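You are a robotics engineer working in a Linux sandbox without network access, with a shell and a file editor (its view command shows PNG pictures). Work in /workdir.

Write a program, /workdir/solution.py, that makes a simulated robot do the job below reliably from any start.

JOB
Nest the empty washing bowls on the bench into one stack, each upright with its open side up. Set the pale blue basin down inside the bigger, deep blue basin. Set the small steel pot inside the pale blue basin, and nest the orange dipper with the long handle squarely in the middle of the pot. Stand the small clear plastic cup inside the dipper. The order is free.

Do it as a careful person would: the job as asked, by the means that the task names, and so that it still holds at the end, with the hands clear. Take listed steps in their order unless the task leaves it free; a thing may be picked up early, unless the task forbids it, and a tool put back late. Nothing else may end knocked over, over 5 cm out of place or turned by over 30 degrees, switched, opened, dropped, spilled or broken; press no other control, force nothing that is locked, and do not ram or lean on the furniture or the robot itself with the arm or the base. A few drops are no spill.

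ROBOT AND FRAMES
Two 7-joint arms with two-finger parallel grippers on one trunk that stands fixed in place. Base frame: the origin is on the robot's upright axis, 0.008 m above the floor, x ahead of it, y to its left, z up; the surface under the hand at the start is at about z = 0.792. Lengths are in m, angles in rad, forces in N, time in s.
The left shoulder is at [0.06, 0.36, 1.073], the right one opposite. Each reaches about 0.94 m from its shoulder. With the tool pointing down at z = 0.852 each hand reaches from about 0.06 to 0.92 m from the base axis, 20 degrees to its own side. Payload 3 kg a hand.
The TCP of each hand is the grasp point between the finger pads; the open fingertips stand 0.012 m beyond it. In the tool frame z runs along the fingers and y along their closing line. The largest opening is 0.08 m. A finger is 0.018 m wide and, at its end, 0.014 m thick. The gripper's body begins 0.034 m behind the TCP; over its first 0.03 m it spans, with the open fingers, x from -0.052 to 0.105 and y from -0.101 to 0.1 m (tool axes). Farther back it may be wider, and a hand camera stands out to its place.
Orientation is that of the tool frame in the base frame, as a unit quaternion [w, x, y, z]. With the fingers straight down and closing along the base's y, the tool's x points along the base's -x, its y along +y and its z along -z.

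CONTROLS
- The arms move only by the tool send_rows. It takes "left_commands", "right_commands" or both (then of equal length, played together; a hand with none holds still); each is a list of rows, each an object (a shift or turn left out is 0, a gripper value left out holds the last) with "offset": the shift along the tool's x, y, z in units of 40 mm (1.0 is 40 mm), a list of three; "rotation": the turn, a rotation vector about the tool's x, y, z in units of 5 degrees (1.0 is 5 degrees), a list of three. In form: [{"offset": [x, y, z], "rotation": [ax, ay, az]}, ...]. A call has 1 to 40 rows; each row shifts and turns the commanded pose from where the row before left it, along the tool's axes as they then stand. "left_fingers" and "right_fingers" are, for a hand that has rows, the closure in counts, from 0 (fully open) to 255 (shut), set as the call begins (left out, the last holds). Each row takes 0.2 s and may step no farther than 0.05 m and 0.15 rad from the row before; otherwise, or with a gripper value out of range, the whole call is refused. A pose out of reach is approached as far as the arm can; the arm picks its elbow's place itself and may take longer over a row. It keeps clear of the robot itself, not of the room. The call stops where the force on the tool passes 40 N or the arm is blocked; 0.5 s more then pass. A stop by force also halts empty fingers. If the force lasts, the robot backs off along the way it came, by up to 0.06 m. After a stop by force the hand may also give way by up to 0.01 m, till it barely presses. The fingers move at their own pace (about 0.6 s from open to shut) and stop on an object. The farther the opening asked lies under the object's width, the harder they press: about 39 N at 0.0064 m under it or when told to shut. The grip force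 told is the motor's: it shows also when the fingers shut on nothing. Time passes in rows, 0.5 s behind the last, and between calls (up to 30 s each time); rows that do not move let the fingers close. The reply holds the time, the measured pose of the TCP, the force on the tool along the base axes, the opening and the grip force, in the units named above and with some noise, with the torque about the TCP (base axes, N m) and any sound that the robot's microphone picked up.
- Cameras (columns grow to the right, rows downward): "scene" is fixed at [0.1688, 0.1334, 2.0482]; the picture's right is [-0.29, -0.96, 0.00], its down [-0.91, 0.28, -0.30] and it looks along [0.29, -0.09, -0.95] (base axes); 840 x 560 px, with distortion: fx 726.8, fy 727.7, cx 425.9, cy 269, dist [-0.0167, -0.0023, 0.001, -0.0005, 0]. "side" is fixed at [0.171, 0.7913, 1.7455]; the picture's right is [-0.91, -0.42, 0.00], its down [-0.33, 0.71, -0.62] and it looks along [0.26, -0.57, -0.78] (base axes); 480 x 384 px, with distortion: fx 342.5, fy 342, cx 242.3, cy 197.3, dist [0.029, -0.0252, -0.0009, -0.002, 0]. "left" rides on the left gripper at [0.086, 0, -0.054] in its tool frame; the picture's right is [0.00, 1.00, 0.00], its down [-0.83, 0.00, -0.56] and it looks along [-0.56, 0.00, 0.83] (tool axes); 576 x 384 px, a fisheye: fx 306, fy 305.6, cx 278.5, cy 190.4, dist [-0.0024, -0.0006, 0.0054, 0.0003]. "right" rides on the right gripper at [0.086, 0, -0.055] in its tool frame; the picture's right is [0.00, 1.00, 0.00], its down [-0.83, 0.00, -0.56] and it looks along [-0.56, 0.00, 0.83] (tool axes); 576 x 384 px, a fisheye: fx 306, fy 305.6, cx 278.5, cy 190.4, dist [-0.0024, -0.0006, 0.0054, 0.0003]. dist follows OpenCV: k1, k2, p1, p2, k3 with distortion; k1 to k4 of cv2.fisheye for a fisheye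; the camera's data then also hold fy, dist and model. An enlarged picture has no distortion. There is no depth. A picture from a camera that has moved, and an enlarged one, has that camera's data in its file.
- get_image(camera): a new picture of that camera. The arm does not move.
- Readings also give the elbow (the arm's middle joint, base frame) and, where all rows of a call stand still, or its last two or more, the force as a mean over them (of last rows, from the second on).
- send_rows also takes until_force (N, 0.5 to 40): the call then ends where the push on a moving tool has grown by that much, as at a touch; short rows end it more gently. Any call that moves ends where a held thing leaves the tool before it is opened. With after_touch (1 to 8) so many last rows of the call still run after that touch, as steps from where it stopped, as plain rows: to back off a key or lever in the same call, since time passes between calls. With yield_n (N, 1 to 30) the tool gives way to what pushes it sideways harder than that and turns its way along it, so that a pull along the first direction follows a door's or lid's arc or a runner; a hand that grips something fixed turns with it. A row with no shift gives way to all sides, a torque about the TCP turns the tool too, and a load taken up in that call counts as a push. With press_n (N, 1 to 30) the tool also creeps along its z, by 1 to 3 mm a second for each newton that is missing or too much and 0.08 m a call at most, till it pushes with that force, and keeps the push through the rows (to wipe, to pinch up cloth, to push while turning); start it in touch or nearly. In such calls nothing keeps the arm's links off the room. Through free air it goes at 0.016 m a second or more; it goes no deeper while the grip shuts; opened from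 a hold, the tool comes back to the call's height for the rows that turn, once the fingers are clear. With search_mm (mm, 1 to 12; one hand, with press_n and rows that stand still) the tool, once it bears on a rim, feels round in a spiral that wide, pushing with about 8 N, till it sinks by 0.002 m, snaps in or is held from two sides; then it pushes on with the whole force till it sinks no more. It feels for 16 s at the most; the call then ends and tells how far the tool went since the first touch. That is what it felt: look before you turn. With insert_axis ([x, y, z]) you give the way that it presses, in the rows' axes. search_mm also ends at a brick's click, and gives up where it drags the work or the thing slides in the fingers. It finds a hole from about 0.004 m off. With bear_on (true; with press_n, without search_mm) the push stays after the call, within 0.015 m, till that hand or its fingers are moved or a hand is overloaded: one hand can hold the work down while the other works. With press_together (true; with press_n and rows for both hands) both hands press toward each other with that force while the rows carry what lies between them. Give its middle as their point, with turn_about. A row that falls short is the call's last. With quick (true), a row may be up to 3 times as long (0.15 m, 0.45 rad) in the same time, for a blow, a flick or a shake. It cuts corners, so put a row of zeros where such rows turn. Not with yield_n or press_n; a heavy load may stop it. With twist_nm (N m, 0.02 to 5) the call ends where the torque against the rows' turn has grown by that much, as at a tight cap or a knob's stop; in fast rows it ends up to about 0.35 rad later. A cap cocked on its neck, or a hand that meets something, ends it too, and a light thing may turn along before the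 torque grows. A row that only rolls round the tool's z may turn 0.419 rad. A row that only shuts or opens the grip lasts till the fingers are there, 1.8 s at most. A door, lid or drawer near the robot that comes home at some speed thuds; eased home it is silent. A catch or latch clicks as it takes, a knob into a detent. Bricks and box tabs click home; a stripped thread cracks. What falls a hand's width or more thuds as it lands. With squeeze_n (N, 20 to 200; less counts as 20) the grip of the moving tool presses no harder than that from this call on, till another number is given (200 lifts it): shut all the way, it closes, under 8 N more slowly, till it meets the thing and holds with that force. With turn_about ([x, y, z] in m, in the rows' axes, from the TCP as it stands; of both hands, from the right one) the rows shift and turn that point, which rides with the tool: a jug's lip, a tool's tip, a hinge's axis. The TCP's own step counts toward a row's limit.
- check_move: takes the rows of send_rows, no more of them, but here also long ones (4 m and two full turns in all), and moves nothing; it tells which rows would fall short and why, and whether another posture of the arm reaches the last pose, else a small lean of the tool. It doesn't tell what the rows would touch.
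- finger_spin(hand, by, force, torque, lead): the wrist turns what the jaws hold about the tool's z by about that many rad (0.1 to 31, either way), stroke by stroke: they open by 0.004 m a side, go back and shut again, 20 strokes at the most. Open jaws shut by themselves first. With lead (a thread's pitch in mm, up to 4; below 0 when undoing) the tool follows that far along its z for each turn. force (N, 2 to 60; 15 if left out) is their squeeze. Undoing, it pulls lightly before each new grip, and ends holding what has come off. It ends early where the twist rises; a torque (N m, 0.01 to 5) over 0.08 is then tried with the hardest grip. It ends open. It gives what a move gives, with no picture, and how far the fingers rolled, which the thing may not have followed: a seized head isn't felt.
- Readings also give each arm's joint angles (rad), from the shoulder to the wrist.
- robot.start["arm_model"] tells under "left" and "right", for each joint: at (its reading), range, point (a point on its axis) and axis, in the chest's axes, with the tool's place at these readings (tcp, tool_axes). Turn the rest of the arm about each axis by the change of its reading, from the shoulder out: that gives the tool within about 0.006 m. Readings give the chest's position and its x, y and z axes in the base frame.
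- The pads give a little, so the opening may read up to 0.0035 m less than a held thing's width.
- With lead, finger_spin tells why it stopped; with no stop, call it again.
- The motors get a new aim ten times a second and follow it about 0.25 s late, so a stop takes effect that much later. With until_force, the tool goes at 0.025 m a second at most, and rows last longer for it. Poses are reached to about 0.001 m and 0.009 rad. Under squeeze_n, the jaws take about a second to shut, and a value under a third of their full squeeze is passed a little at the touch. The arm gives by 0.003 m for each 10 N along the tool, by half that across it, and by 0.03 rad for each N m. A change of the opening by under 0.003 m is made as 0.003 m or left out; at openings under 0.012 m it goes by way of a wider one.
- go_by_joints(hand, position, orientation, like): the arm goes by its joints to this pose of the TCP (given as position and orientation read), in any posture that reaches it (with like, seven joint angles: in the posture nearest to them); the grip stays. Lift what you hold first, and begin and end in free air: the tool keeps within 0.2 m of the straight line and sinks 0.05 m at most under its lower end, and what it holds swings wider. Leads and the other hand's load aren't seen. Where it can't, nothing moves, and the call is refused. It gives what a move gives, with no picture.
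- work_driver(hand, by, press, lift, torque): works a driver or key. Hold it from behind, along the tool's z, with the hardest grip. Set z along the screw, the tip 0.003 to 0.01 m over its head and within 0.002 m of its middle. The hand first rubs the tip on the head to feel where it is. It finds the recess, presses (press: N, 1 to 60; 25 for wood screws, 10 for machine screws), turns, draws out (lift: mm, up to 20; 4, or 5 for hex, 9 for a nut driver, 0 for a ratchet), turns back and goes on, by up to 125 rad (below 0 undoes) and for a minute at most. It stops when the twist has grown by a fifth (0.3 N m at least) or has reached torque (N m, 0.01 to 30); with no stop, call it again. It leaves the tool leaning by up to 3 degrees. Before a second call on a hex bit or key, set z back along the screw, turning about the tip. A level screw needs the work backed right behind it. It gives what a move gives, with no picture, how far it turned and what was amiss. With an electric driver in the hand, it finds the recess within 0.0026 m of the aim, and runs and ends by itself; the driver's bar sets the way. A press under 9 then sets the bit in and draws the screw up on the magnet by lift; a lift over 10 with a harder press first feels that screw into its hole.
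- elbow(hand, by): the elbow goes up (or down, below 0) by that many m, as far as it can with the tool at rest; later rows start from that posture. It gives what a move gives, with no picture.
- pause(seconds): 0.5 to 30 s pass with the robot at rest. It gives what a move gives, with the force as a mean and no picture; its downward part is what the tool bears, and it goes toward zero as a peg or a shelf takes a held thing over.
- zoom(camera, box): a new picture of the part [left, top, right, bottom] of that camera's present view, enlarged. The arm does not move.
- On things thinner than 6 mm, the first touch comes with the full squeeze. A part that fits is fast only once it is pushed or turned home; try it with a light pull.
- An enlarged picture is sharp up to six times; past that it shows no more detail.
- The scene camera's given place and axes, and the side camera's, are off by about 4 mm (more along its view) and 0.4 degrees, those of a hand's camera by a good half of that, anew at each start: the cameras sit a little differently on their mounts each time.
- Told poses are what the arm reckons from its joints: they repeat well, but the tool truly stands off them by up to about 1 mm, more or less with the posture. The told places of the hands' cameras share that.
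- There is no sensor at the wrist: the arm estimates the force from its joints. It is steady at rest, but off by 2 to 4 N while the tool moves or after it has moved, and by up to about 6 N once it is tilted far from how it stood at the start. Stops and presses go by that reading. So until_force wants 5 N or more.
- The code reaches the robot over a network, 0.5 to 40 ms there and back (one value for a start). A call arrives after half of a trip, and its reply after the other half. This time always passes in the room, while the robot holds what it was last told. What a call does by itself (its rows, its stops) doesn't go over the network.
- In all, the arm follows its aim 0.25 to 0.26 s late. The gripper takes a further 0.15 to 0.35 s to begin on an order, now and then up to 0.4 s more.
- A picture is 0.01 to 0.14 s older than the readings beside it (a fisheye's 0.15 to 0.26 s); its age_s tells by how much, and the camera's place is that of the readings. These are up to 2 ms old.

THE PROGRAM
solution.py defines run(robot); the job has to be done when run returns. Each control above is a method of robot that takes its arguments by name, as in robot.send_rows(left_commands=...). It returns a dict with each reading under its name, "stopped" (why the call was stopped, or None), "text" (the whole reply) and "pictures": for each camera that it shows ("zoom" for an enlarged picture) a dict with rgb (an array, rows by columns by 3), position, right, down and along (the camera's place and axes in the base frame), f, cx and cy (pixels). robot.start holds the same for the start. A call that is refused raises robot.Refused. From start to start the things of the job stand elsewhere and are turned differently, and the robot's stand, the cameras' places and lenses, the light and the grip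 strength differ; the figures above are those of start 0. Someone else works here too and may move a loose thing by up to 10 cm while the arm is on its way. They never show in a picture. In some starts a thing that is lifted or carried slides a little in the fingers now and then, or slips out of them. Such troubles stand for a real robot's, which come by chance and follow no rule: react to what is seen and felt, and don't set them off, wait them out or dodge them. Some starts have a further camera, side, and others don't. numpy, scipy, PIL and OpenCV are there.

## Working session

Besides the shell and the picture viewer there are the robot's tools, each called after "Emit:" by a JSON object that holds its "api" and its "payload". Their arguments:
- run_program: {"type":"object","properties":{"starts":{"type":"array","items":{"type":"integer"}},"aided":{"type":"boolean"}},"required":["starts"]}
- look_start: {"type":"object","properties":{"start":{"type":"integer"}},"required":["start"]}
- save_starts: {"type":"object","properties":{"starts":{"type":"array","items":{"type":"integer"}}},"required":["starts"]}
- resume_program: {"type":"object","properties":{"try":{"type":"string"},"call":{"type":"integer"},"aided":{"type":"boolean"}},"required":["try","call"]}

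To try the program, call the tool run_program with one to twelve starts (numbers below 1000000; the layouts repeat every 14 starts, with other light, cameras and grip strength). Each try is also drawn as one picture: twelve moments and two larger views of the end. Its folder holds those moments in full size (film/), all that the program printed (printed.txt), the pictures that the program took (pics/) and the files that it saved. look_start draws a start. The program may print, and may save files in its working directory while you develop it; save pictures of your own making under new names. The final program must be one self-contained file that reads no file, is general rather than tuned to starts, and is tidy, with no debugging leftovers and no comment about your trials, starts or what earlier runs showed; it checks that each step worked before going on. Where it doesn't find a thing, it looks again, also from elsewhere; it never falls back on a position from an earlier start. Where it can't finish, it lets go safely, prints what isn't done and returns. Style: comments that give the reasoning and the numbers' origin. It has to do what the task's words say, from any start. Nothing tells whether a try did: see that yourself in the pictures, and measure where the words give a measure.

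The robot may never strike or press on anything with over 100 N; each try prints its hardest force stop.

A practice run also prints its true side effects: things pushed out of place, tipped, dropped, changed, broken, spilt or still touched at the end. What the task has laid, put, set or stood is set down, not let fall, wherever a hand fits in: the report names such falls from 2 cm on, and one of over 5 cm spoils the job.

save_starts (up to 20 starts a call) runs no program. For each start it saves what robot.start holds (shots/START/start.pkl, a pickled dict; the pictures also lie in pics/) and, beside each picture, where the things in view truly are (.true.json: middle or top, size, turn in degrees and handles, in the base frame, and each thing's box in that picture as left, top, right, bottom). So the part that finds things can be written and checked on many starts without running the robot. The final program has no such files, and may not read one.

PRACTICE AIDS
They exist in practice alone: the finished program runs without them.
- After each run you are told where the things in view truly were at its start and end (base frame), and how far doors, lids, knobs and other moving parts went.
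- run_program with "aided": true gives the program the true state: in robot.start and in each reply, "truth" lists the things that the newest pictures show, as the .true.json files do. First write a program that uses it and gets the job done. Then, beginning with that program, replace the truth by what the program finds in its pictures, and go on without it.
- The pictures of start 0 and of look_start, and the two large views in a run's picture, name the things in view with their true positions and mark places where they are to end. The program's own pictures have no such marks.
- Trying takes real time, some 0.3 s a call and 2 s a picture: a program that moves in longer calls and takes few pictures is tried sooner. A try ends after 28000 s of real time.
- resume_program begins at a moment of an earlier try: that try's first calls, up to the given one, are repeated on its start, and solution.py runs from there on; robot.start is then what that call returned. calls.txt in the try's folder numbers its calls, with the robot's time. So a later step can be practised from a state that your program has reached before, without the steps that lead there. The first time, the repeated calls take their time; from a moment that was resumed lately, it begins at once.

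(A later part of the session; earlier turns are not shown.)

```bash
cd /workdir && cat dev/src/03*.py
```

```text
# ---------------------------------------------------------------------------------------------
# Seeing
# ---------------------------------------------------------------------------------------------

def block(xs, ys, zs):
    return np.array(list(itertools.product(xs, ys, zs)))


def finger_blocks(opening):
    """The fingers' corners in the tool frame. From 14 mm at the end they thicken to 26 mm."""
    wedge, base = (block((-0.01, 0.01), (0, 0.026), zs)
                   for zs in ((-0.022, 0.012), (-0.034, -0.022)))
    wedge[(wedge[:, 1] > 0) & (wedge[:, 2] > 0), 1] = 0.014
    return [(part + (0, opening / 2, 0)) * (1, side, 1)
            for part in (wedge, base) for side in (-1, 1)]


def climb(merit, size, blurs):
    """Maximise merit(trials, blur) over vectors whose parts are expected within about +-1.

    A cloud of trials moves to its best fifth and takes on that fifth's form, which copes with
    narrow valleys such as that between distance and size.
    """
    random = np.random.default_rng(0)
    mean, cloud = np.zeros(size), np.eye(size)
    for blur in np.repeat(blurs, 7):
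        trials = random.multivariate_normal(mean, cloud, 150)
        # The slight pull toward zero settles what the pictures leave open.
        merits = merit(trials, blur) - 0.002 * (trials ** 2).sum(1)
        best = trials[np.argsort(-merits)[:30]] - mean
        cloud = 0.3 * cloud + 0.7 * best.T @ best / len(best) + 1e-6 * np.eye(size)
        mean = mean + best.mean(0)
    return mean


FAR = 9  # m; the sight where no bowl is in the way


class View:
    """One picture of a hand camera, prepared for matching outlines."""

    def __init__(self, picture, tool, opening, mount_error=(0, 0, 0)):
        self.picture, self.tool, self.opening = picture, tool, opening
        self.eye = picture["position"] + tool[:3, :3] @ mount_error
        self.axes = np.array([picture["right"], picture["down"], picture["along"]], float)
        rgb = cv2.GaussianBlur(picture["rgb"].astype(np.float32), (0, 0), 1.0)
        self.size = rgb.shape[:2]
        self.blueness = (rgb[..., 2] - rgb[..., 0]) / (rgb[..., 2] + rgb[..., 0] + 8)
        self.grey = np.ptp(rgb, axis=-1) < 0.35 * (rgb.max(-1) + 8)  # colour casts come to 0.2
        self.edges = self._edges(rgb)
        self.rays = self._rays()
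        self.open_view = self._open_view()
        self._fields = {}

    def _bend(self, angle):
        """The fisheye's radius in focal lengths for a ray this far off its axis."""
        return angle * np.polyval([*self.picture["dist"][::-1], 1], angle * angle).astype(angle.dtype)

    def project(self, points):
        """Column and row of points that are given in the camera's axes."""
        x, y, z = np.moveaxis(points.astype(np.float32), -1, 0)
        off_axis = np.hypot(x, y) + 1e-9
        gain = self._bend(np.arctan2(off_axis, z)) / off_axis
        data = self.picture
        return (np.float32(data["cx"]) + np.float32(data["f"]) * gain * x,
                np.float32(data["cy"]) + np.float32(data["fy"]) * gain * y)

    def pixels(self, points):
        return self.project((points - self.eye) @ self.axes.T)

    def _rays(self):
        rows, columns = np.indices(self.size)
        x = (columns - self.picture["cx"]) / self.picture["f"]
        y = (rows - self.picture["cy"]) / self.picture["fy"]
        radius = np.hypot(x, y) + 1e-9
        angles = np.linspace(0, 1.5, 100)
        angle = np.interp(radius, self._bend(angles), angles)
        gain = np.sin(angle) / radius
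        return (np.stack([x * gain, y * gain, np.cos(angle)], -1) @ self.axes).astype(np.float32)

    @staticmethod
    def _edges(rgb):
        """Thin edges as (cos, sin) of twice their normal's angle, so texture cancels out.

        The weight saturates a little above the grain: the clear cup's faint edges then count
        nearly as much as the basins' strong ones.
        """
        gx, gy = (cv2.Scharr(rgb, cv2.CV_32F, *order) / 32 for order in ((1, 0), (0, 1)))
        xx, yy, xy = (gx * gx).mean(-1), (gy * gy).mean(-1), (gx * gy).mean(-1)
        energy = xx + yy
        normal = np.arctan2(2 * xy, xx - yy) / 2
        rows, columns = np.indices(energy.shape, np.float32)

        def beside(step):
            return cv2.remap(energy, columns + step * np.cos(normal), rows + step * np.sin(normal),
                             cv2.INTER_LINEAR, borderMode=cv2.BORDER_REPLICATE)

        crest = (energy >= beside(1)) & (energy > beside(-1))
        # A soft shadow is as steep four pixels to either side; a real edge is not.
        shading = np.minimum(beside(4), beside(-4))
        grain = max(4 * np.percentile(energy, 30), 1.0)
        weight = crest / (energy + 2 * shading + grain)
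        return np.stack([(xx - yy) * weight, 2 * xy * weight], -1).astype(np.float32)

    def field(self, blur):
        """The edges spread over about blur pixels; a clean edge keeps the value 1 on its crest."""
        if blur not in self._fields:
            spread = cv2.GaussianBlur(self.edges, (0, 0), blur) * (blur * np.sqrt(2 * np.pi))
            self._fields[blur] = spread.astype(np.float32)
        return self._fields[blur]

    def agreement(self, points, tangents, blur):
        """Pixels of model points (camera axes), and how well an edge runs along each (up to 1)."""
        u, v = self.project(points)
        du, dv = np.subtract(self.project(points + 0.001 * tangents), (u, v))
        field = cv2.remap(self.field(blur), u, v, cv2.INTER_LINEAR)
        along = ((field[..., 0] * (dv * dv - du * du) - field[..., 1] * 2 * du * dv)
                 / (du * du + dv * dv + 1e-9))
        return u, v, np.tanh(1.5 * along)

    def _open_view(self):
        """False where the camera's own hand fills the picture."""
        mask = np.ones(self.size, np.uint8)
        for corners in finger_blocks(self.opening):
            pixels = np.stack(self.pixels(apply(self.tool, corners)), -1)
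            cv2.fillConvexPoly(mask, cv2.convexHull(pixels.round().astype(np.int32)), 0)
        return cv2.erode(mask, np.ones((9, 9), np.uint8)) > 0

    def sight(self, others):
        """How far each pixel can see before the hand or one of the other bowls is in the way."""
        reach = np.where(self.open_view, FAR, 0).astype(np.float32)
        for bowl in others:
            rays = self.rays @ bowl.pose[:3, :3].astype(np.float32)
            eye = bowl.local(self.eye[None])[0].astype(np.float32)
            if not bowl.shape.clear:
                reach = np.minimum(reach, np.float32(bowl.scale) * first_hit(bowl.shape, eye, rays))
            if bowl.shape.handle:  # taken as a string of beads
                root, tip, radius = bowl.shape.handle
                for bead in np.float32(np.linspace(root, tip, 20) - eye):
                    ahead = rays @ bead
                    hit = (ahead > 0) & (bead @ bead - ahead ** 2 < radius ** 2)
                    reach = np.where(hit, np.minimum(reach, ahead), reach)
        # Widened a little, so that a bowl in front does not lend its edges to one behind.
        return cv2.erode(reach, np.ones((5, 5), np.uint8))


def mount_error(views):
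    """How far a hand camera sits from its told place (tool axes), going by the finger pads.

    The told place is some 2 to 4 mm off, which would be half of the room left in the stack.
    """
    # Four crisp edges of a black rubber pad, with y counted from its gripping face.
    corners = np.array([(0.0088, 0.001, 0.0095), (0.0088, 0.0088, 0.0095),
                        (0.0088, 0.0088, -0.0055), (-0.0088, 0.0088, -0.0055),
                        (-0.0088, 0.001, -0.0055)])
    pad = np.linspace(corners[:-1], corners[1:], 8, axis=1)[:, 1:-1].reshape(-1, 3)
    along = np.repeat(unit(np.diff(corners, axis=0)), 6, axis=0)

    def merit(trials, blur):
        total = 0
        for view in views:
            points, tangents = (np.concatenate([half, half * (1, -1, 1)])
                                for half in (pad + (0, view.opening / 2, 0), along))
            points = apply(view.tool, points - 0.004 * trials[:, None]) - view.eye
            tangents = tangents @ view.tool[:3, :3].T
            total += view.agreement(points @ view.axes.T, tangents @ view.axes.T, blur)[2].mean(1)
        return total / len(views)

    return 0.004 * climb(merit, 3, (6, 3, 1.5))


# Edges are spread over ever fewer pixels as a fit closes in. A coarse start draws a fit in from
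# farther off, but may hand it over to a neighbouring edge.
FINE, COARSE = (3, 1.5), (10, 5, 2.5, 1.5)


class Matcher:
    """Rates poses of one bowl by how well its outline lies on the edges of some views."""

    def __init__(self, shape, views, others, doubt=0.25):
        """So that a few lucky points don't outweigh a whole outline, every pose is charged with
        some points that don't match; doubt gives their number in rings."""
        self.shape, self.doubt = shape, doubt
        self.views = [(view, view.sight(others)) for view in views]

    def rate(self, poses, scales, blur, count=48):
        """Mean agreement (0 to 1) of the outline's visible points, for each pose."""
        scales = np.broadcast_to(scales, len(poses))
        agreement, seen = np.zeros((2, len(poses)))
        for view, sight in self.views:
            away = poses[:, :3, 3] - view.eye
            eyes = -np.einsum("nij,ni->nj", poses[:, :3, :3], away) / scales[:, None]
            points, tangents, visible = outline(self.shape, eyes, count)
            to_camera = (view.axes @ poses[:, :3, :3] * scales[:, None, None]).astype(np.float32)
            to_camera = np.swapaxes(to_camera, 1, 2)
            points = points @ to_camera + (away @ view.axes.T)[:, None].astype(np.float32)
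            u, v, along = view.agreement(points, tangents @ to_camera, blur)
            # Outside the picture the sight reads 0, so such points don't count either.
            visible &= (np.linalg.norm(points, axis=-1)
                        < cv2.remap(sight, u, v, cv2.INTER_NEAREST) + 0.012)
            agreement += (along * visible).sum(1)
            seen += visible.sum(1)
        return agreement / (seen + self.doubt * count)

    def has_colour(self, poses):
        """For each pose: whether half of some spots on the wall show the bowl's colour.

        Clear plastic shows what is behind it, which is the grey bench or another bowl.
        """
        z = (0.5 if self.shape.clear else 0.8) * self.shape.height
        spots = apply(poses, ring(self.shape.radius_at(z) - 0.005, z, 6))
        right, seen = np.zeros((2, len(poses)))
        for view, sight in self.views:
            u, v = (np.round(value).astype(int) for value in view.pixels(spots))
            inside = (u >= 0) & (u < view.size[1]) & (v >= 0) & (v < view.size[0])
            pixels = v * inside, u * inside
            visible = inside & (length(spots - view.eye) < sight[pixels] + 0.012)
            if self.shape.clear:
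                fits = view.grey[pixels] | (sight[pixels] < FAR)
            else:
                low, high = self.shape.blueness
                fits = (low < view.blueness[pixels]) & (view.blueness[pixels] < high)
            right += (visible & fits).sum(1)
            seen += visible.sum(1)
        return (right > 0) & (2 * right >= seen)

    def refine(self, bowl, spread, blurs, frame=None):
        """Climb from a guess to the best matching pose near it.

        spread holds the expected errors: x, y, z, turns about x, y, z and relative size. They
        count in the bowl's own frame unless another one is given.
        """
        frame = bowl.pose if frame is None else frame

        def varied(steps):
            errors = (steps * spread).T
            return (frame @ shift(*errors[:3]) @ turn(*errors[3:6]) @ inverse(frame) @ bowl.pose,
                    bowl.scale * (1 + errors[6]))

        best = climb(lambda steps, blur: self.rate(*varied(steps), blur), 7, blurs)
        poses, scales = varied(best[None])
        return Bowl(self.shape, poses[0], scales[0], self.rate(poses, scales, 2)[0])

    def search(self, poses, scale, spread, tries):
        """Refine the best few of many guesses; gives the best result."""
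        poses = poses[self.has_colour(poses)]
        if not len(poses):
            return Bowl(self.shape, np.eye(4))
        merit = np.concatenate([self.rate(poses[i:i + 2000], scale, 4, 16)
                                for i in range(0, len(poses), 2000)])
        results = []
        for _ in range(tries):
            best = poses[np.argmax(merit)]
            bowl = self.refine(Bowl(self.shape, best, scale), spread, FINE)
            results.append(bowl if self.has_colour(bowl.pose[None])[0] else replace(bowl, match=0))
            # The next try starts 2 cm away or turned by some 30 degrees at least.
            merit[(np.linalg.norm(poses[:, :3, 3] - best[:3, 3], axis=1) < 0.02)
                  & (np.linalg.norm(poses[:, :3, :3] - best[:3, :3], axis=(1, 2)) < 0.7)] = -1
        return max(results, key=lambda bowl: bowl.match)


# A bowl in full sight matches 0.55 to 0.8, a half hidden one or a chance fit about 0.4.
WEAK, FAIR, GOOD, CLEAR = 0.30, 0.42, 0.55, 0.63
FREE_SPREAD = np.array([0.006, 0.006, 0.005, 0.1, 0.1, 0.1, 0])


def is_upright(bowl):
    return bowl.pose[2, 2] > np.cos(5 * DEG)  # two views tell a tilt to about 2 degrees


def standing_spread(shape, z, size=0.0):
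    return np.array([0.006, 0.006, z, 0, 0, 0.06 if shape.handle else 0, size])


class Scene:
    """What is known of the bench and the bowls."""

    def __init__(self):
        self.bench = 0.80  # a guess from the robot's description; the first views measure it
        self.bowls = {}
        self.first_seen = {}
        self.last_seen = {}  # of lost bowls; kept until a grip proves that they are found

    def others(self, shape):
        return [bowl for bowl in self.bowls.values() if bowl.shape is not shape]

    def lose(self, shape):
        if shape in self.bowls:
            self.last_seen.setdefault(shape, self.bowls.pop(shape))

    def accept(self, bowl):
        self.bowls[bowl.shape] = bowl
        if bowl.shape not in self.first_seen:
            self.first_seen[bowl.shape] = bowl
            self.bench = np.median([seen.place[2] for seen in self.first_seen.values()])

    def support(self, shape, x, y):
        """The height on which a bowl stands at (x, y): the bench and the floors beneath it."""
        floors = [np.hypot(x - bowl.place[0], y - bowl.place[1]) < bowl.scale * bowl.shape.foot
                  for bowl in self.bowls.values() if bowl.shape.rim > shape.rim]
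        return self.bench + FLOOR * np.sum(floors, axis=0)

    def _search_standing(self, matcher, low, high):
        """The best fit of a bowl that stands anywhere between two corners."""
        shape, known = matcher.shape, self.first_seen.get(matcher.shape)
        x, y = np.mgrid[low[0]:high[0]:0.008, low[1]:high[1]:0.008].reshape(2, -1)
        poses = shift(x, y, self.support(shape, x, y))
        if shape.handle:
            poses = poses[matcher.has_colour(poses), None] @ turn(z=np.arange(0, 360, 6) * DEG)
        spread = standing_spread(shape, 0.003) if known else standing_spread(shape, 0.008, 0.03)
        return matcher.search(poses.reshape(-1, 4, 4), known.scale if known else 1.0, spread, 3)

    def _landings(self, bowl, scatter, on_others, count=100000):
        """Random poses in which a bowl may have come to rest, on the bench or on other bowls."""
        random = np.random.default_rng(0)
        middle = bowl.scale * bowl.shape.height / 2
        skin = bowl.skin(24)
        # On level ground it lies on a face of its hull; against a wall it may lean any way.
        downs = unit(random.normal(size=(count, 3)))
        lying = slice(count // 3 if on_others else count)
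        faces = ConvexHull(skin - middle * UP).equations
        downs[lying] = faces[np.argmax(downs[lying] @ faces[:, :3].T / -faces[:, 3], 1), :3]
        poses = (shift(*random.normal(bowl.middle[:2], scatter, (count, 2)).T)
                 @ turn(z=random.uniform(0, 2 * np.pi, count))
                 @ turn(y=np.arccos(np.clip(-downs[:, 2], -1, 1))) @ turn(z=-heading(downs))
                 @ shift(z=-middle))
        points = apply(poses, skin)
        lifts = self.bench - points[..., 2].min(1)
        if not on_others:
            return shift(z=lifts) @ poses
        raised = lifts
        for other in self.others(bowl.shape):
            raised = np.maximum(raised, (other.height_under(points) - points[..., 2]).max(1))
        return (shift(z=raised) @ poses)[raised > lifts]

    def find(self, shape, views):
        """Search the bench within reach for a standing bowl; gives whether it is found."""
        matcher = Matcher(shape, views, self.others(shape))
        bowl = self._search_standing(matcher, (0.2, -0.95), (0.95, 0.95))
        if bowl.match > GOOD:
            self.accept(bowl)
        elif bowl.match and shape not in self.first_seen:
            self.last_seen[shape] = bowl  # worth a closer look
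        return bowl.match > GOOD

    def search_fallen(self, shape, views):
        """The best fit among all poses, in ever wider circles round where a bowl was last seen."""
        last, matcher = self.last_seen[shape], Matcher(shape, views, self.others(shape), 1.5)
        best = replace(last, match=0.0)
        for scatter in (0.04, 0.09, 0.2):
            for on_others in (False, True):
                bowl = matcher.search(self._landings(last, scatter, on_others), last.scale,
                                      FREE_SPREAD, 6)
                best = bowl if bowl.match > best.match else best
            if best.match > GOOD:
                break
        return self._fit(matcher, best, FINE)

    @staticmethod
    def _fit(matcher, guess, blurs):
        """The best pose near a guess. To count as tilted, a bowl must fit clearly better so."""
        def upright(bowl):
            bowl = replace(bowl, pose=shift(*bowl.place) @ turn(z=heading(bowl.pose[:3, 0])))
            return matcher.refine(bowl, standing_spread(bowl.shape, 0.003), blurs)

        if is_upright(guess) and guess.match:  # it has been seen standing
            return upright(guess)
        free = matcher.refine(guess, FREE_SPREAD, blurs)
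        if not is_upright(guess):
            return upright(free) if is_upright(free) else free
        standing = upright(guess)
        return standing if is_upright(free) or free.match < standing.match + 0.02 else free

    def shows(self, shape, view):
        """Whether one view by itself bears out where a bowl is thought to be."""
        bowl, matcher = self.bowls[shape], Matcher(shape, [view], self.others(shape))
        return matcher.rate(bowl.pose[None], bowl.scale, 3)[0] > WEAK

    def track(self, shape, views):
        """Measure a resting bowl again; gives whether the views showed it."""
        before = self.bowls[shape]

        def has_moved(bowl):
            return length(level(bowl.marks - before.marks)).max() > 0.012

        matcher, needed = Matcher(shape, views, self.others(shape)), FAIR
        fits = [self._fit(matcher, before, blurs) for blurs in (FINE, COARSE)]
        if max(fit.match for fit in fits) < CLEAR:  # someone may have moved it, by up to 0.1 m
            fits.append(self._search_standing(matcher, before.place - 0.12, before.place + 0.12))
            if not has_moved(fits[-1]):  # chance would hardly have led the search back here
                needed = WEAK
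        # That a bowl has moved is the less likely reading, so it takes clearly better evidence.
        bowl = max(fits, key=lambda fit: fit.match - 0.08 * has_moved(fit))
        if bowl.match < (GOOD if has_moved(bowl) else needed):
            return False
        # A worse sight than the last tells that the bowl is still there, but no more than that.
        if has_moved(bowl) or bowl.match > min(CLEAR, before.match - 0.1):
            self.bowls[shape] = bowl
        return True
```

```bash
cd /workdir && cat dev/src/04*.py dev/src/05*.py
```

```text
# ---------------------------------------------------------------------------------------------
# Moving
# ---------------------------------------------------------------------------------------------

# Lengths of a 0.2 s row. Even a blind hit at the near pace stays far under 100 N.
FREE_PACE, NEAR_PACE, TOUCH_PACE = 0.035, 0.014, 0.004
TOUCH = 6  # N; the arm's estimate of the force wanders by up to 4 N while it moves
WIDE_OPEN = 0.08


class Setback(Exception):
    """A step did not go as planned, so the state of the work has to be looked at again."""


class Arm:
    """One arm with its gripper and its camera."""

    def __init__(self, robot, side):
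        self.robot, self.side = robot, side
        start = robot.start
        self.shoulder = np.add(start["chest position"],
                               np.dot(start["arm_model"][side]["point"][0], start["chest axes"]))
        self.outward = np.sign(self.shoulder[1])
        self.mount_error = np.zeros(3)
        self._read(start)

    def _read(self, reply):
        w, x, y, z = reply[self.side + "_orientation"]
        self.pose = (shift(*reply[self.side + "_position"])
                     @ turn(*Rotation.from_quat([x, y, z, w]).as_rotvec()))
        self.opening = reply[self.side + "_opening"]
        self.grip_force = reply[self.side + "_grasp_force"]

    def _to_shoulder(self, poses):
        return apply(inverse(poses), self.shoulder[None])[..., 0, :]

    def _twist(self, poses):
        """The last joint's angle from mid-range; the hand is mounted 45 degrees off it."""
        return wrap(heading(self._to_shoulder(poses)) + self.outward * 45 * DEG)

    def wrist(self, poses):
        """By the arm's model it lies 0.207 m behind the TCP and 0.088 m toward the shoulder."""
        offsets = 0.088 * unit(level(self._to_shoulder(poses))) - 0.207 * UP
        return apply(poses, offsets[..., None, :])[..., 0, :]

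    def strain(self, poses):
        """A cost that is about 0 for easy poses and infinite for those out of reach.

        The straight arm spans 0.72 m to the wrist, and the last joint turns 164 degrees either way.
        """
        span, twist = length(self.wrist(poses) - self.shoulder), self._twist(poses)
        cost = (np.maximum(np.abs(span - 0.5) - 0.12, 0) / 0.06) ** 2 + (twist / (130 * DEG)) ** 4
        return np.where((span < 0.712) & (np.abs(twist) < 150 * DEG), cost, np.inf)

    def line(self, start, end, pace=FREE_PACE, turn_pace=0.14):
        """Poses along a straight line; the hand turns the way round that its last joint allows."""
        whole = end[:3, :3] @ start[:3, :3].T
        yaw = np.arctan2(whole[1, 0] - whole[0, 1], whole[0, 0] + whole[1, 1])
        if abs(yaw) > 20 * DEG:
            before, after = (self._twist(pose) + heading(pose[:3, 3] - self.shoulder)
                             for pose in (start, end))
            yaw = after - before + wrap(yaw - (after - before))
        lean = turn_between(turn(z=yaw) @ start, end)
        count = 1 + int(max(length((end - start)[:3, 3]) / pace,
                            (abs(yaw) + length(lean)) / turn_pace))
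        shares = np.arange(1, count + 1) / count
        poses = turn(z=yaw * shares) @ start @ turn(*np.outer(lean, shares))
        poses[:, :3, 3] = start[:3, 3] + np.outer(shares, (end - start)[:3, 3])
        return list(poses)

    def _rows(self, waypoints, pace, turn_pace):
        poses = [self.pose]
        for waypoint in waypoints:
            poses += self.line(poses[-1], waypoint, pace, turn_pace)
        return [{"offset": ((inverse(a) @ b)[:3, 3] / 0.04).tolist(),
                 "rotation": (turn_between(a, b) / (5 * DEG)).tolist()}
                for a, b in zip(poses, poses[1:])]

    def _send(self, rows, **options):
        """Play rows, 40 to a call; gives the reason if the robot stopped them."""
        for first in range(0, len(rows), 40):
            reply = self.robot.send_rows(**{self.side + "_commands": rows[first:first + 40]},
                                         **options)
            self._read(reply)
            if reply["stopped"]:
                return reply["stopped"]
        return None

    def reaches(self, *waypoints):
        rows = self._rows(waypoints, 0.3, 1.0)
        try:
            reply = self.robot.check_move(**{self.side + "_commands": rows})
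        except self.robot.Refused:
            return False
        return "fall short" not in reply["text"]

    def move(self, *waypoints, pace=FREE_PACE):
        # A picture is up to 0.26 s old; after two still rows it shows the hand at rest.
        stopped = self._send(self._rows(waypoints, pace, min(0.14, 10 * pace)) + [{}] * 2)
        if stopped or length((self.pose - waypoints[-1])[:3, 3]) > 0.012:
            raise Setback(f"the {self.side} hand did not arrive: {stopped or 'it fell short'}")

    def feel(self, pose):
        """Move slowly; gives whether a touch ended the move. Only a real one is felt twice."""
        for _ in range(2):
            stopped = self._send(self._rows([pose], TOUCH_PACE, 0.04), until_force=TOUCH)
            if not stopped:
                return False
            if "as was asked" not in stopped:
                raise Setback(f"the {self.side} hand was stopped: {stopped}")
        return True

    def settle(self, like):
        """Keep the tool where it is, but take up the posture nearest to these joint angles."""
        x, y, z, w = Rotation.from_matrix(self.pose[:3, :3]).as_quat().tolist()
        self._read(self.robot.go_by_joints(hand=self.side, position=self.pose[:3, 3].tolist(),
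                                           orientation=[w, x, y, z], like=like))

    def holds_something(self):
        """For shut jaws: empty they read 0, on the thinnest wall nearly 3 mm.

        Jaws that press with under 5 N are still closing, so they are given a second more.
        """
        if self.grip_force < 5:
            self._send([{}] * 3)
        return self.opening > 0.001 and self.grip_force >= 5

    def set_jaws(self, opening, squeeze=200):
        # Four still rows and the call's last 0.5 s cover the gripper's delay and its stroke.
        # A stop by force halts the fingers, too, so then the order is given once more.
        fingers = {self.side + "_fingers": round(255 * (1 - opening / WIDE_OPEN))}
        if all(self._send([{}] * 4, squeeze_n=squeeze, **fingers) for _ in range(2)):
            raise Setback(f"the {self.side} jaws were stopped")

    def release(self, opening):
        """Open to the given width, but by 3 mm a side at least."""
        self.set_jaws(min(max(opening, self.opening + 0.006), WIDE_OPEN))

    def look(self):
        picture = self.robot.get_image(camera=self.side)["pictures"][self.side]
        return View(picture, self.pose, self.opening, self.mount_error)


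# ---------------------------------------------------------------------------------------------
# Planning
# ---------------------------------------------------------------------------------------------

@dataclass(frozen=True)
class Handling:
    """How a bowl is taken and set into the one beneath it."""
    depth: float  # of the grip under the rim
    gap: float  # opening of the jaws on the bench
    stack_gap: float  # and in the stack, where the bowl beneath leaves no room for more
    squeeze: float  # N; 200 is the full grip, 20 the lightest
    offsets: tuple  # how far it may end from the middle of the bowl beneath, least and most
    tip: float = 0.0  # it is lowered with the pinched side raised, to make room for the hand
    aside: float = 0.0  # and this far off the middle, away from the hand


# The dipper's handle reaches 0.02 m farther than the pale basin's wall allows at its height, so
# the dipper can stand squarely in the pot only if the pot stands off the basin's middle.
POT_OFFSET = 0.027

HANDLING = {
    PALE: Handling(0.015, 0.052, 0.044, 200, (0, 0.045), tip=15 * DEG, aside=-0.012),
    POT: Handling(0.015, 0.030, 0.030, 200, (0.019, 0.050), tip=4 * DEG),
    DIPPER: Handling(0.015, 0.030, 0.026, 200, (0, 0.008)),
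    CUP: Handling(0.004, WIDE_OPEN, 0.066, 20, (0, 0.028)),
}

# The hand does not fit between the two basins' walls. So once the pale basin rests on its far
# foot edge, the hand rolls inward round the rim as it lowers the near side: (tip, aside, roll).
LOWERING = ((8 * DEG, 0.0, 24 * DEG), (5 * DEG, 0.004, 35 * DEG), (3 * DEG, 0.006, 43 * DEG),
            (1 * DEG, 0.008, 53 * DEG))

TRAVEL = 0.28  # over the bench: above every rim and bottle, with the wrist under the wall shelf
HOVER = shift(z=-0.05)  # back from a grip, where the fingertips are some 2 cm clear of the rim
SLACK = 0.004  # a grip may end this much short, where the gripper's body meets the rim
YAWS = turn(z=np.arange(0, 360, 15) * DEG)
NEST, STAND, LAY = "nest", "stand", "lay"

HAND_BLOCKS = [block((-0.022, 0.022), (-0.101, 0.101), (-0.100, -0.034)),  # the body's ends
               block((-0.032, 0.032), (-0.070, 0.070), (-0.125, -0.034)),  # its middle
               block((-0.052, 0.105), (-0.022, 0.022), (-0.085, -0.034)),  # the camera's mount
               block((-0.050, 0.050), (-0.050, 0.050), (-0.290, -0.100))]  # the wrist


def hand_points(opening):
    """Points every 5 mm along the hand's edges, which join corners that differ in one index bit."""
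    edges = [(corners[i], corners[i | bit]) for corners in finger_blocks(opening) + HAND_BLOCKS
             for i in range(8) for bit in (1, 2, 4) if not i & bit]
    return np.concatenate([np.linspace(a, b, 2 + int(length(b - a) / 0.005)) for a, b in edges])


def room(poses, points, bowls, bench=-np.inf):
    """For each pose of some points: their least distance to the bowls and the bench."""
    # Many of the planner's choices share a pose, since the bowls are round.
    distinct, index = np.unique(poses.reshape(-1, 16).round(5) + 0.0, axis=0, return_inverse=True)
    least = []
    for first in range(0, len(distinct), 100):
        placed = apply(distinct[first:first + 100].reshape(-1, 4, 4), points)
        gaps = [placed[..., 2] - bench] + [bowl.distance(placed) for bowl in bowls]
        least.append(np.min(gaps, axis=(0, 2)))
    return np.concatenate(least)[index].reshape(poses.shape[:-2])


def tightness(gaps):
    """A cost for passing things closely; under 3 mm the cameras' error could mean a touch."""
    return np.where(gaps > 0.003, (np.maximum(0.02 - gaps, 0) / 0.008) ** 2, np.inf)


def cheapest(costs):
    """Indices of a few finite costs to try in turn: the best ones, then ever less alike ones."""
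    order = np.argsort(costs, axis=None)[:np.isfinite(costs).sum()]
    return [np.unravel_index(order[rank], costs.shape)
            for rank in 2 ** np.arange(12) - 1 if rank < len(order)]


@dataclass(frozen=True, eq=False)
class Grips:
    """Ways to take a bowl, as tool poses in its frame."""
    picks: np.ndarray  # while the jaws shut
    holds: np.ndarray  # once it hangs in them
    costs: np.ndarray


def combinations_of(*degrees):
    return (np.ravel(values) * DEG for values in np.meshgrid(*degrees))


def on_wall(bowl, around, z):
    """Frames on a bowl's wall, with x pointing out of it and z up along it."""
    return (turn(z=around) @ shift(bowl.scale * bowl.shape.radius_at(z), 0, bowl.scale * z)
            @ turn(y=np.arctan(bowl.shape.slope)))


def pinches(bowl, rolls):
    """Grips on the wall, with one finger inside and one outside.

    Pitching the hand about its closing line lengthens the reach or gets at a fallen bowl. Rolling
    it inward gets it past a neighbour; the bowl then swings into line as it is lifted.
    """
    around, side, pitch, roll = combinations_of(range(0, 360, 15), (-90, 90), range(-45, 46, 15),
                                                rolls)
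    wall = on_wall(bowl, around, bowl.shape.height - HANDLING[bowl.shape].depth)
    jaws = turn(z=side) @ DOWN @ turn(y=pitch)
    rolled = turn(y=-roll) @ shift(bowl.shape.lip * np.sin(roll))  # out, to pass the rim's bulge
    return Grips(wall @ rolled @ jaws, wall @ jaws, (np.abs(pitch) + 2 * roll) / (8 * DEG))


def clasps(bowl):
    """Grips on the outside of the cup, which is the one bowl that fits between the jaws.

    They go across whichever end is nearer to the hand. Where a neighbour leaves no room for that,
    a lying cup can also be taken from its floor to its rim.
    """
    around, pitch = combinations_of(range(0, 360, 15), range(-180, 180, 10))
    half = bowl.scale * bowl.shape.height / 2
    z = half + (half - HANDLING[bowl.shape].depth) * np.clip(2 * np.cos(pitch), -1, 1)
    across = (turn(z=around) @ shift(z=z - 0.004 * np.sin(2 * np.abs(pitch))) @ DOWN @ turn(y=pitch)
              @ shift(z=-0.004 * np.abs(np.sin(pitch))))
    around, side = combinations_of(range(0, 360, 15), (-90, 90))
    along = on_wall(bowl, around, half) @ shift(-0.008) @ turn(y=-90 * DEG) @ turn(z=side)
    grips = np.concatenate([across, along])
    return Grips(grips, grips, np.append(np.abs(pitch) / (8 * DEG), np.full(len(along), 25)))


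def tipped(bowl, holds, tip, aside, roll=0.0):
    """Tool poses, in the frame of the bowl's goal, that hold it tipped onto its far foot edge."""
    tcp = np.moveaxis(holds[..., :3, 3], -1, 0)
    toward_hand = turn(z=heading(holds[..., :3, 3]))
    foot = bowl.scale * bowl.shape.foot
    tipping = toward_hand @ shift(-aside - foot) @ turn(y=-tip) @ shift(foot) @ inverse(toward_hand)
    rolling = shift(*tcp) @ toward_hand @ turn(y=-roll) @ inverse(toward_hand) @ shift(*-tcp)
    return tipping @ rolling @ holds


class Planner:
    """Rates grips and places by how much room they leave and how easily an arm gets there.

    A bowl's aim is to NEST in the stack or, for a change of grip, to STAND or LAY on the bench.
    """

    def __init__(self, scene, arms):
        self.scene, self.arms = scene, arms

    def high(self, poses):
        return at_height(poses, self.scene.bench + TRAVEL)

    def nearest_arm(self, place):
        return min(self.arms, key=lambda arm: length(arm.shoulder - place))

    def goals(self, bowl, aim):
        """Poses for a bowl to end in, which differ only in how it is turned."""
        if aim == NEST:
            return self._stack_goals(bowl.shape)
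        turns = YAWS if aim == STAND else (YAWS[:, None] @ turn(y=90 * DEG) @ YAWS)
        poses = turns.reshape(-1, 4, 4) @ shift(z=-bowl.shape.height / 2)
        x, y, _ = self._free_spot(bowl)
        return shift(x, y, self.scene.bench - apply(poses, bowl.skin())[..., 2].min(1)) @ poses

    def _stack_goals(self, shape):
        bowls, turns = self.scene.bowls, YAWS
        place = bowls[beneath(shape)].place
        if shape is POT:
            # The handle will point toward the arm that brings the dipper: the shortest reach.
            shoulder = self.nearest_arm(bowls.get(DIPPER, bowls[POT]).place).shoulder
            place = place + POT_OFFSET * unit(level(place - shoulder))
        if shape is DIPPER:  # the handle points across the pale basin's middle
            turns = turn(z=heading(bowls[PALE].place - place) + np.array([0, -10, 10]) * DEG)
        x, y, _ = place
        return shift(x, y, self.scene.support(shape, x, y)) @ turns

    def _free_spot(self, bowl):
        """A spot between those that the bowls have left, since no other things stand there."""
        scene = self.scene
        left = [scene.first_seen[shape].place for shape in (PALE, POT, DIPPER)
                if shape in scene.first_seen]
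        spots = np.array([a + share * (b - a) for share in (0.5, 0.25, 0.75, 0.0, 1.0)
                          for a, b in zip(left, np.roll(left, -1, 0))])
        gaps = room(at_height(shift(*spots.T), scene.bench), bowl.skin(), scene.others(bowl.shape))
        return spots[np.argmax(np.minimum(gaps, 0.12))]  # the first with room for the hand

    def tools(self, bowl, holds, aim):
        """The tool's poses at the goals, for each goal and each of the holds."""
        how = HANDLING[bowl.shape]
        if aim == NEST:
            holds = tipped(bowl, holds, how.tip, how.aside)
        return self.goals(bowl, aim)[:, None] @ holds

    def _effort(self, arm, poses):
        """The cost of getting an arm down to the poses.

        Its wrist is some 0.14 m thick, and with the hand leaning by more than 55 degrees the
        forearm comes down among the things on the bench.
        """
        gaps = self.scene.bowls[BIG].distance(arm.wrist(poses)) - 0.07
        cost = arm.strain(poses) + arm.strain(self.high(poses)) + tightness(gaps)
        return np.where(-poses[..., 2, 2] > np.cos(55 * DEG), cost, np.inf)

    def _pick_costs(self, bowl, picks):
        scene, hand = self.scene, hand_points(HANDLING[bowl.shape].gap)
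        way_in = np.array([picks, picks @ shift(z=-0.02), picks @ HOVER])
        way_down = shift(z=np.array([[0.04], [0.08]])) @ way_in[-1]
        gaps = room(np.concatenate([way_in, way_down]), hand, scene.others(bowl.shape), scene.bench)
        fits = room(way_in @ shift(z=-SLACK), hand, [bowl]).min(0) > 0.002
        return np.where(fits, tightness(gaps.min(0)), np.inf)

    def _put_costs(self, bowl, holds, aim, starts, arms, leeway=0.0):
        """The tool's poses at the goals, and for each arm the cost of going there from starts."""
        scene, how = self.scene, HANDLING[bowl.shape]
        puts = self.tools(bowl, holds, aim)
        # In the stack the fingers need no margin for the last 5 mm of their opening stroke.
        hand = hand_points(how.stack_gap - 0.01 if aim == NEST else how.gap)
        costs = (tightness(room(puts, hand, scene.others(bowl.shape), scene.bench) + leeway)
                 + 0.2 * np.linalg.norm((puts - starts)[..., :3, :3], axis=(-2, -1)))
        stages = [puts]
        if aim == NEST and bowl.shape is PALE:
            stages.append(self.goals(bowl, aim)[:, None] @ tipped(bowl, holds, *LOWERING[-1]))
        return puts, np.array([costs + self._effort(arm, np.array(stages)).max(0) for arm in arms])

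    def ways_to_pick(self, bowl, grips, aims):
        """Yields arm, hold and the tool's poses for picking and putting, the easiest first."""
        costs = grips.costs + self._pick_costs(bowl, bowl.pose @ grips.picks)
        usable = np.isfinite(costs)
        if not usable.any():
            return
        picks, holds = bowl.pose @ grips.picks[usable], grips.holds[usable]
        costs = np.array([costs[usable] + self._effort(arm, picks) for arm in self.arms])
        for aim in aims:
            puts, put_costs = self._put_costs(bowl, holds, aim, picks, self.arms)
            for arm, goal, grip in cheapest(costs[:, None] + put_costs):
                yield self.arms[arm], holds[grip], picks[grip], puts[goal, grip]

    def ways_to_put(self, arm, bowl, hold, aims):
        """Yields aim, index of the goal and the tool's pose for a held bowl, the easiest first."""
        for aim in aims:
            # A hold is never quite as planned, and the end of the way goes by touch anyway.
            puts, costs = self._put_costs(bowl, hold[None], aim, arm.pose, [arm], leeway=0.004)
            for _, goal, _ in cheapest(costs):
                yield aim, goal, puts[goal, 0]
```

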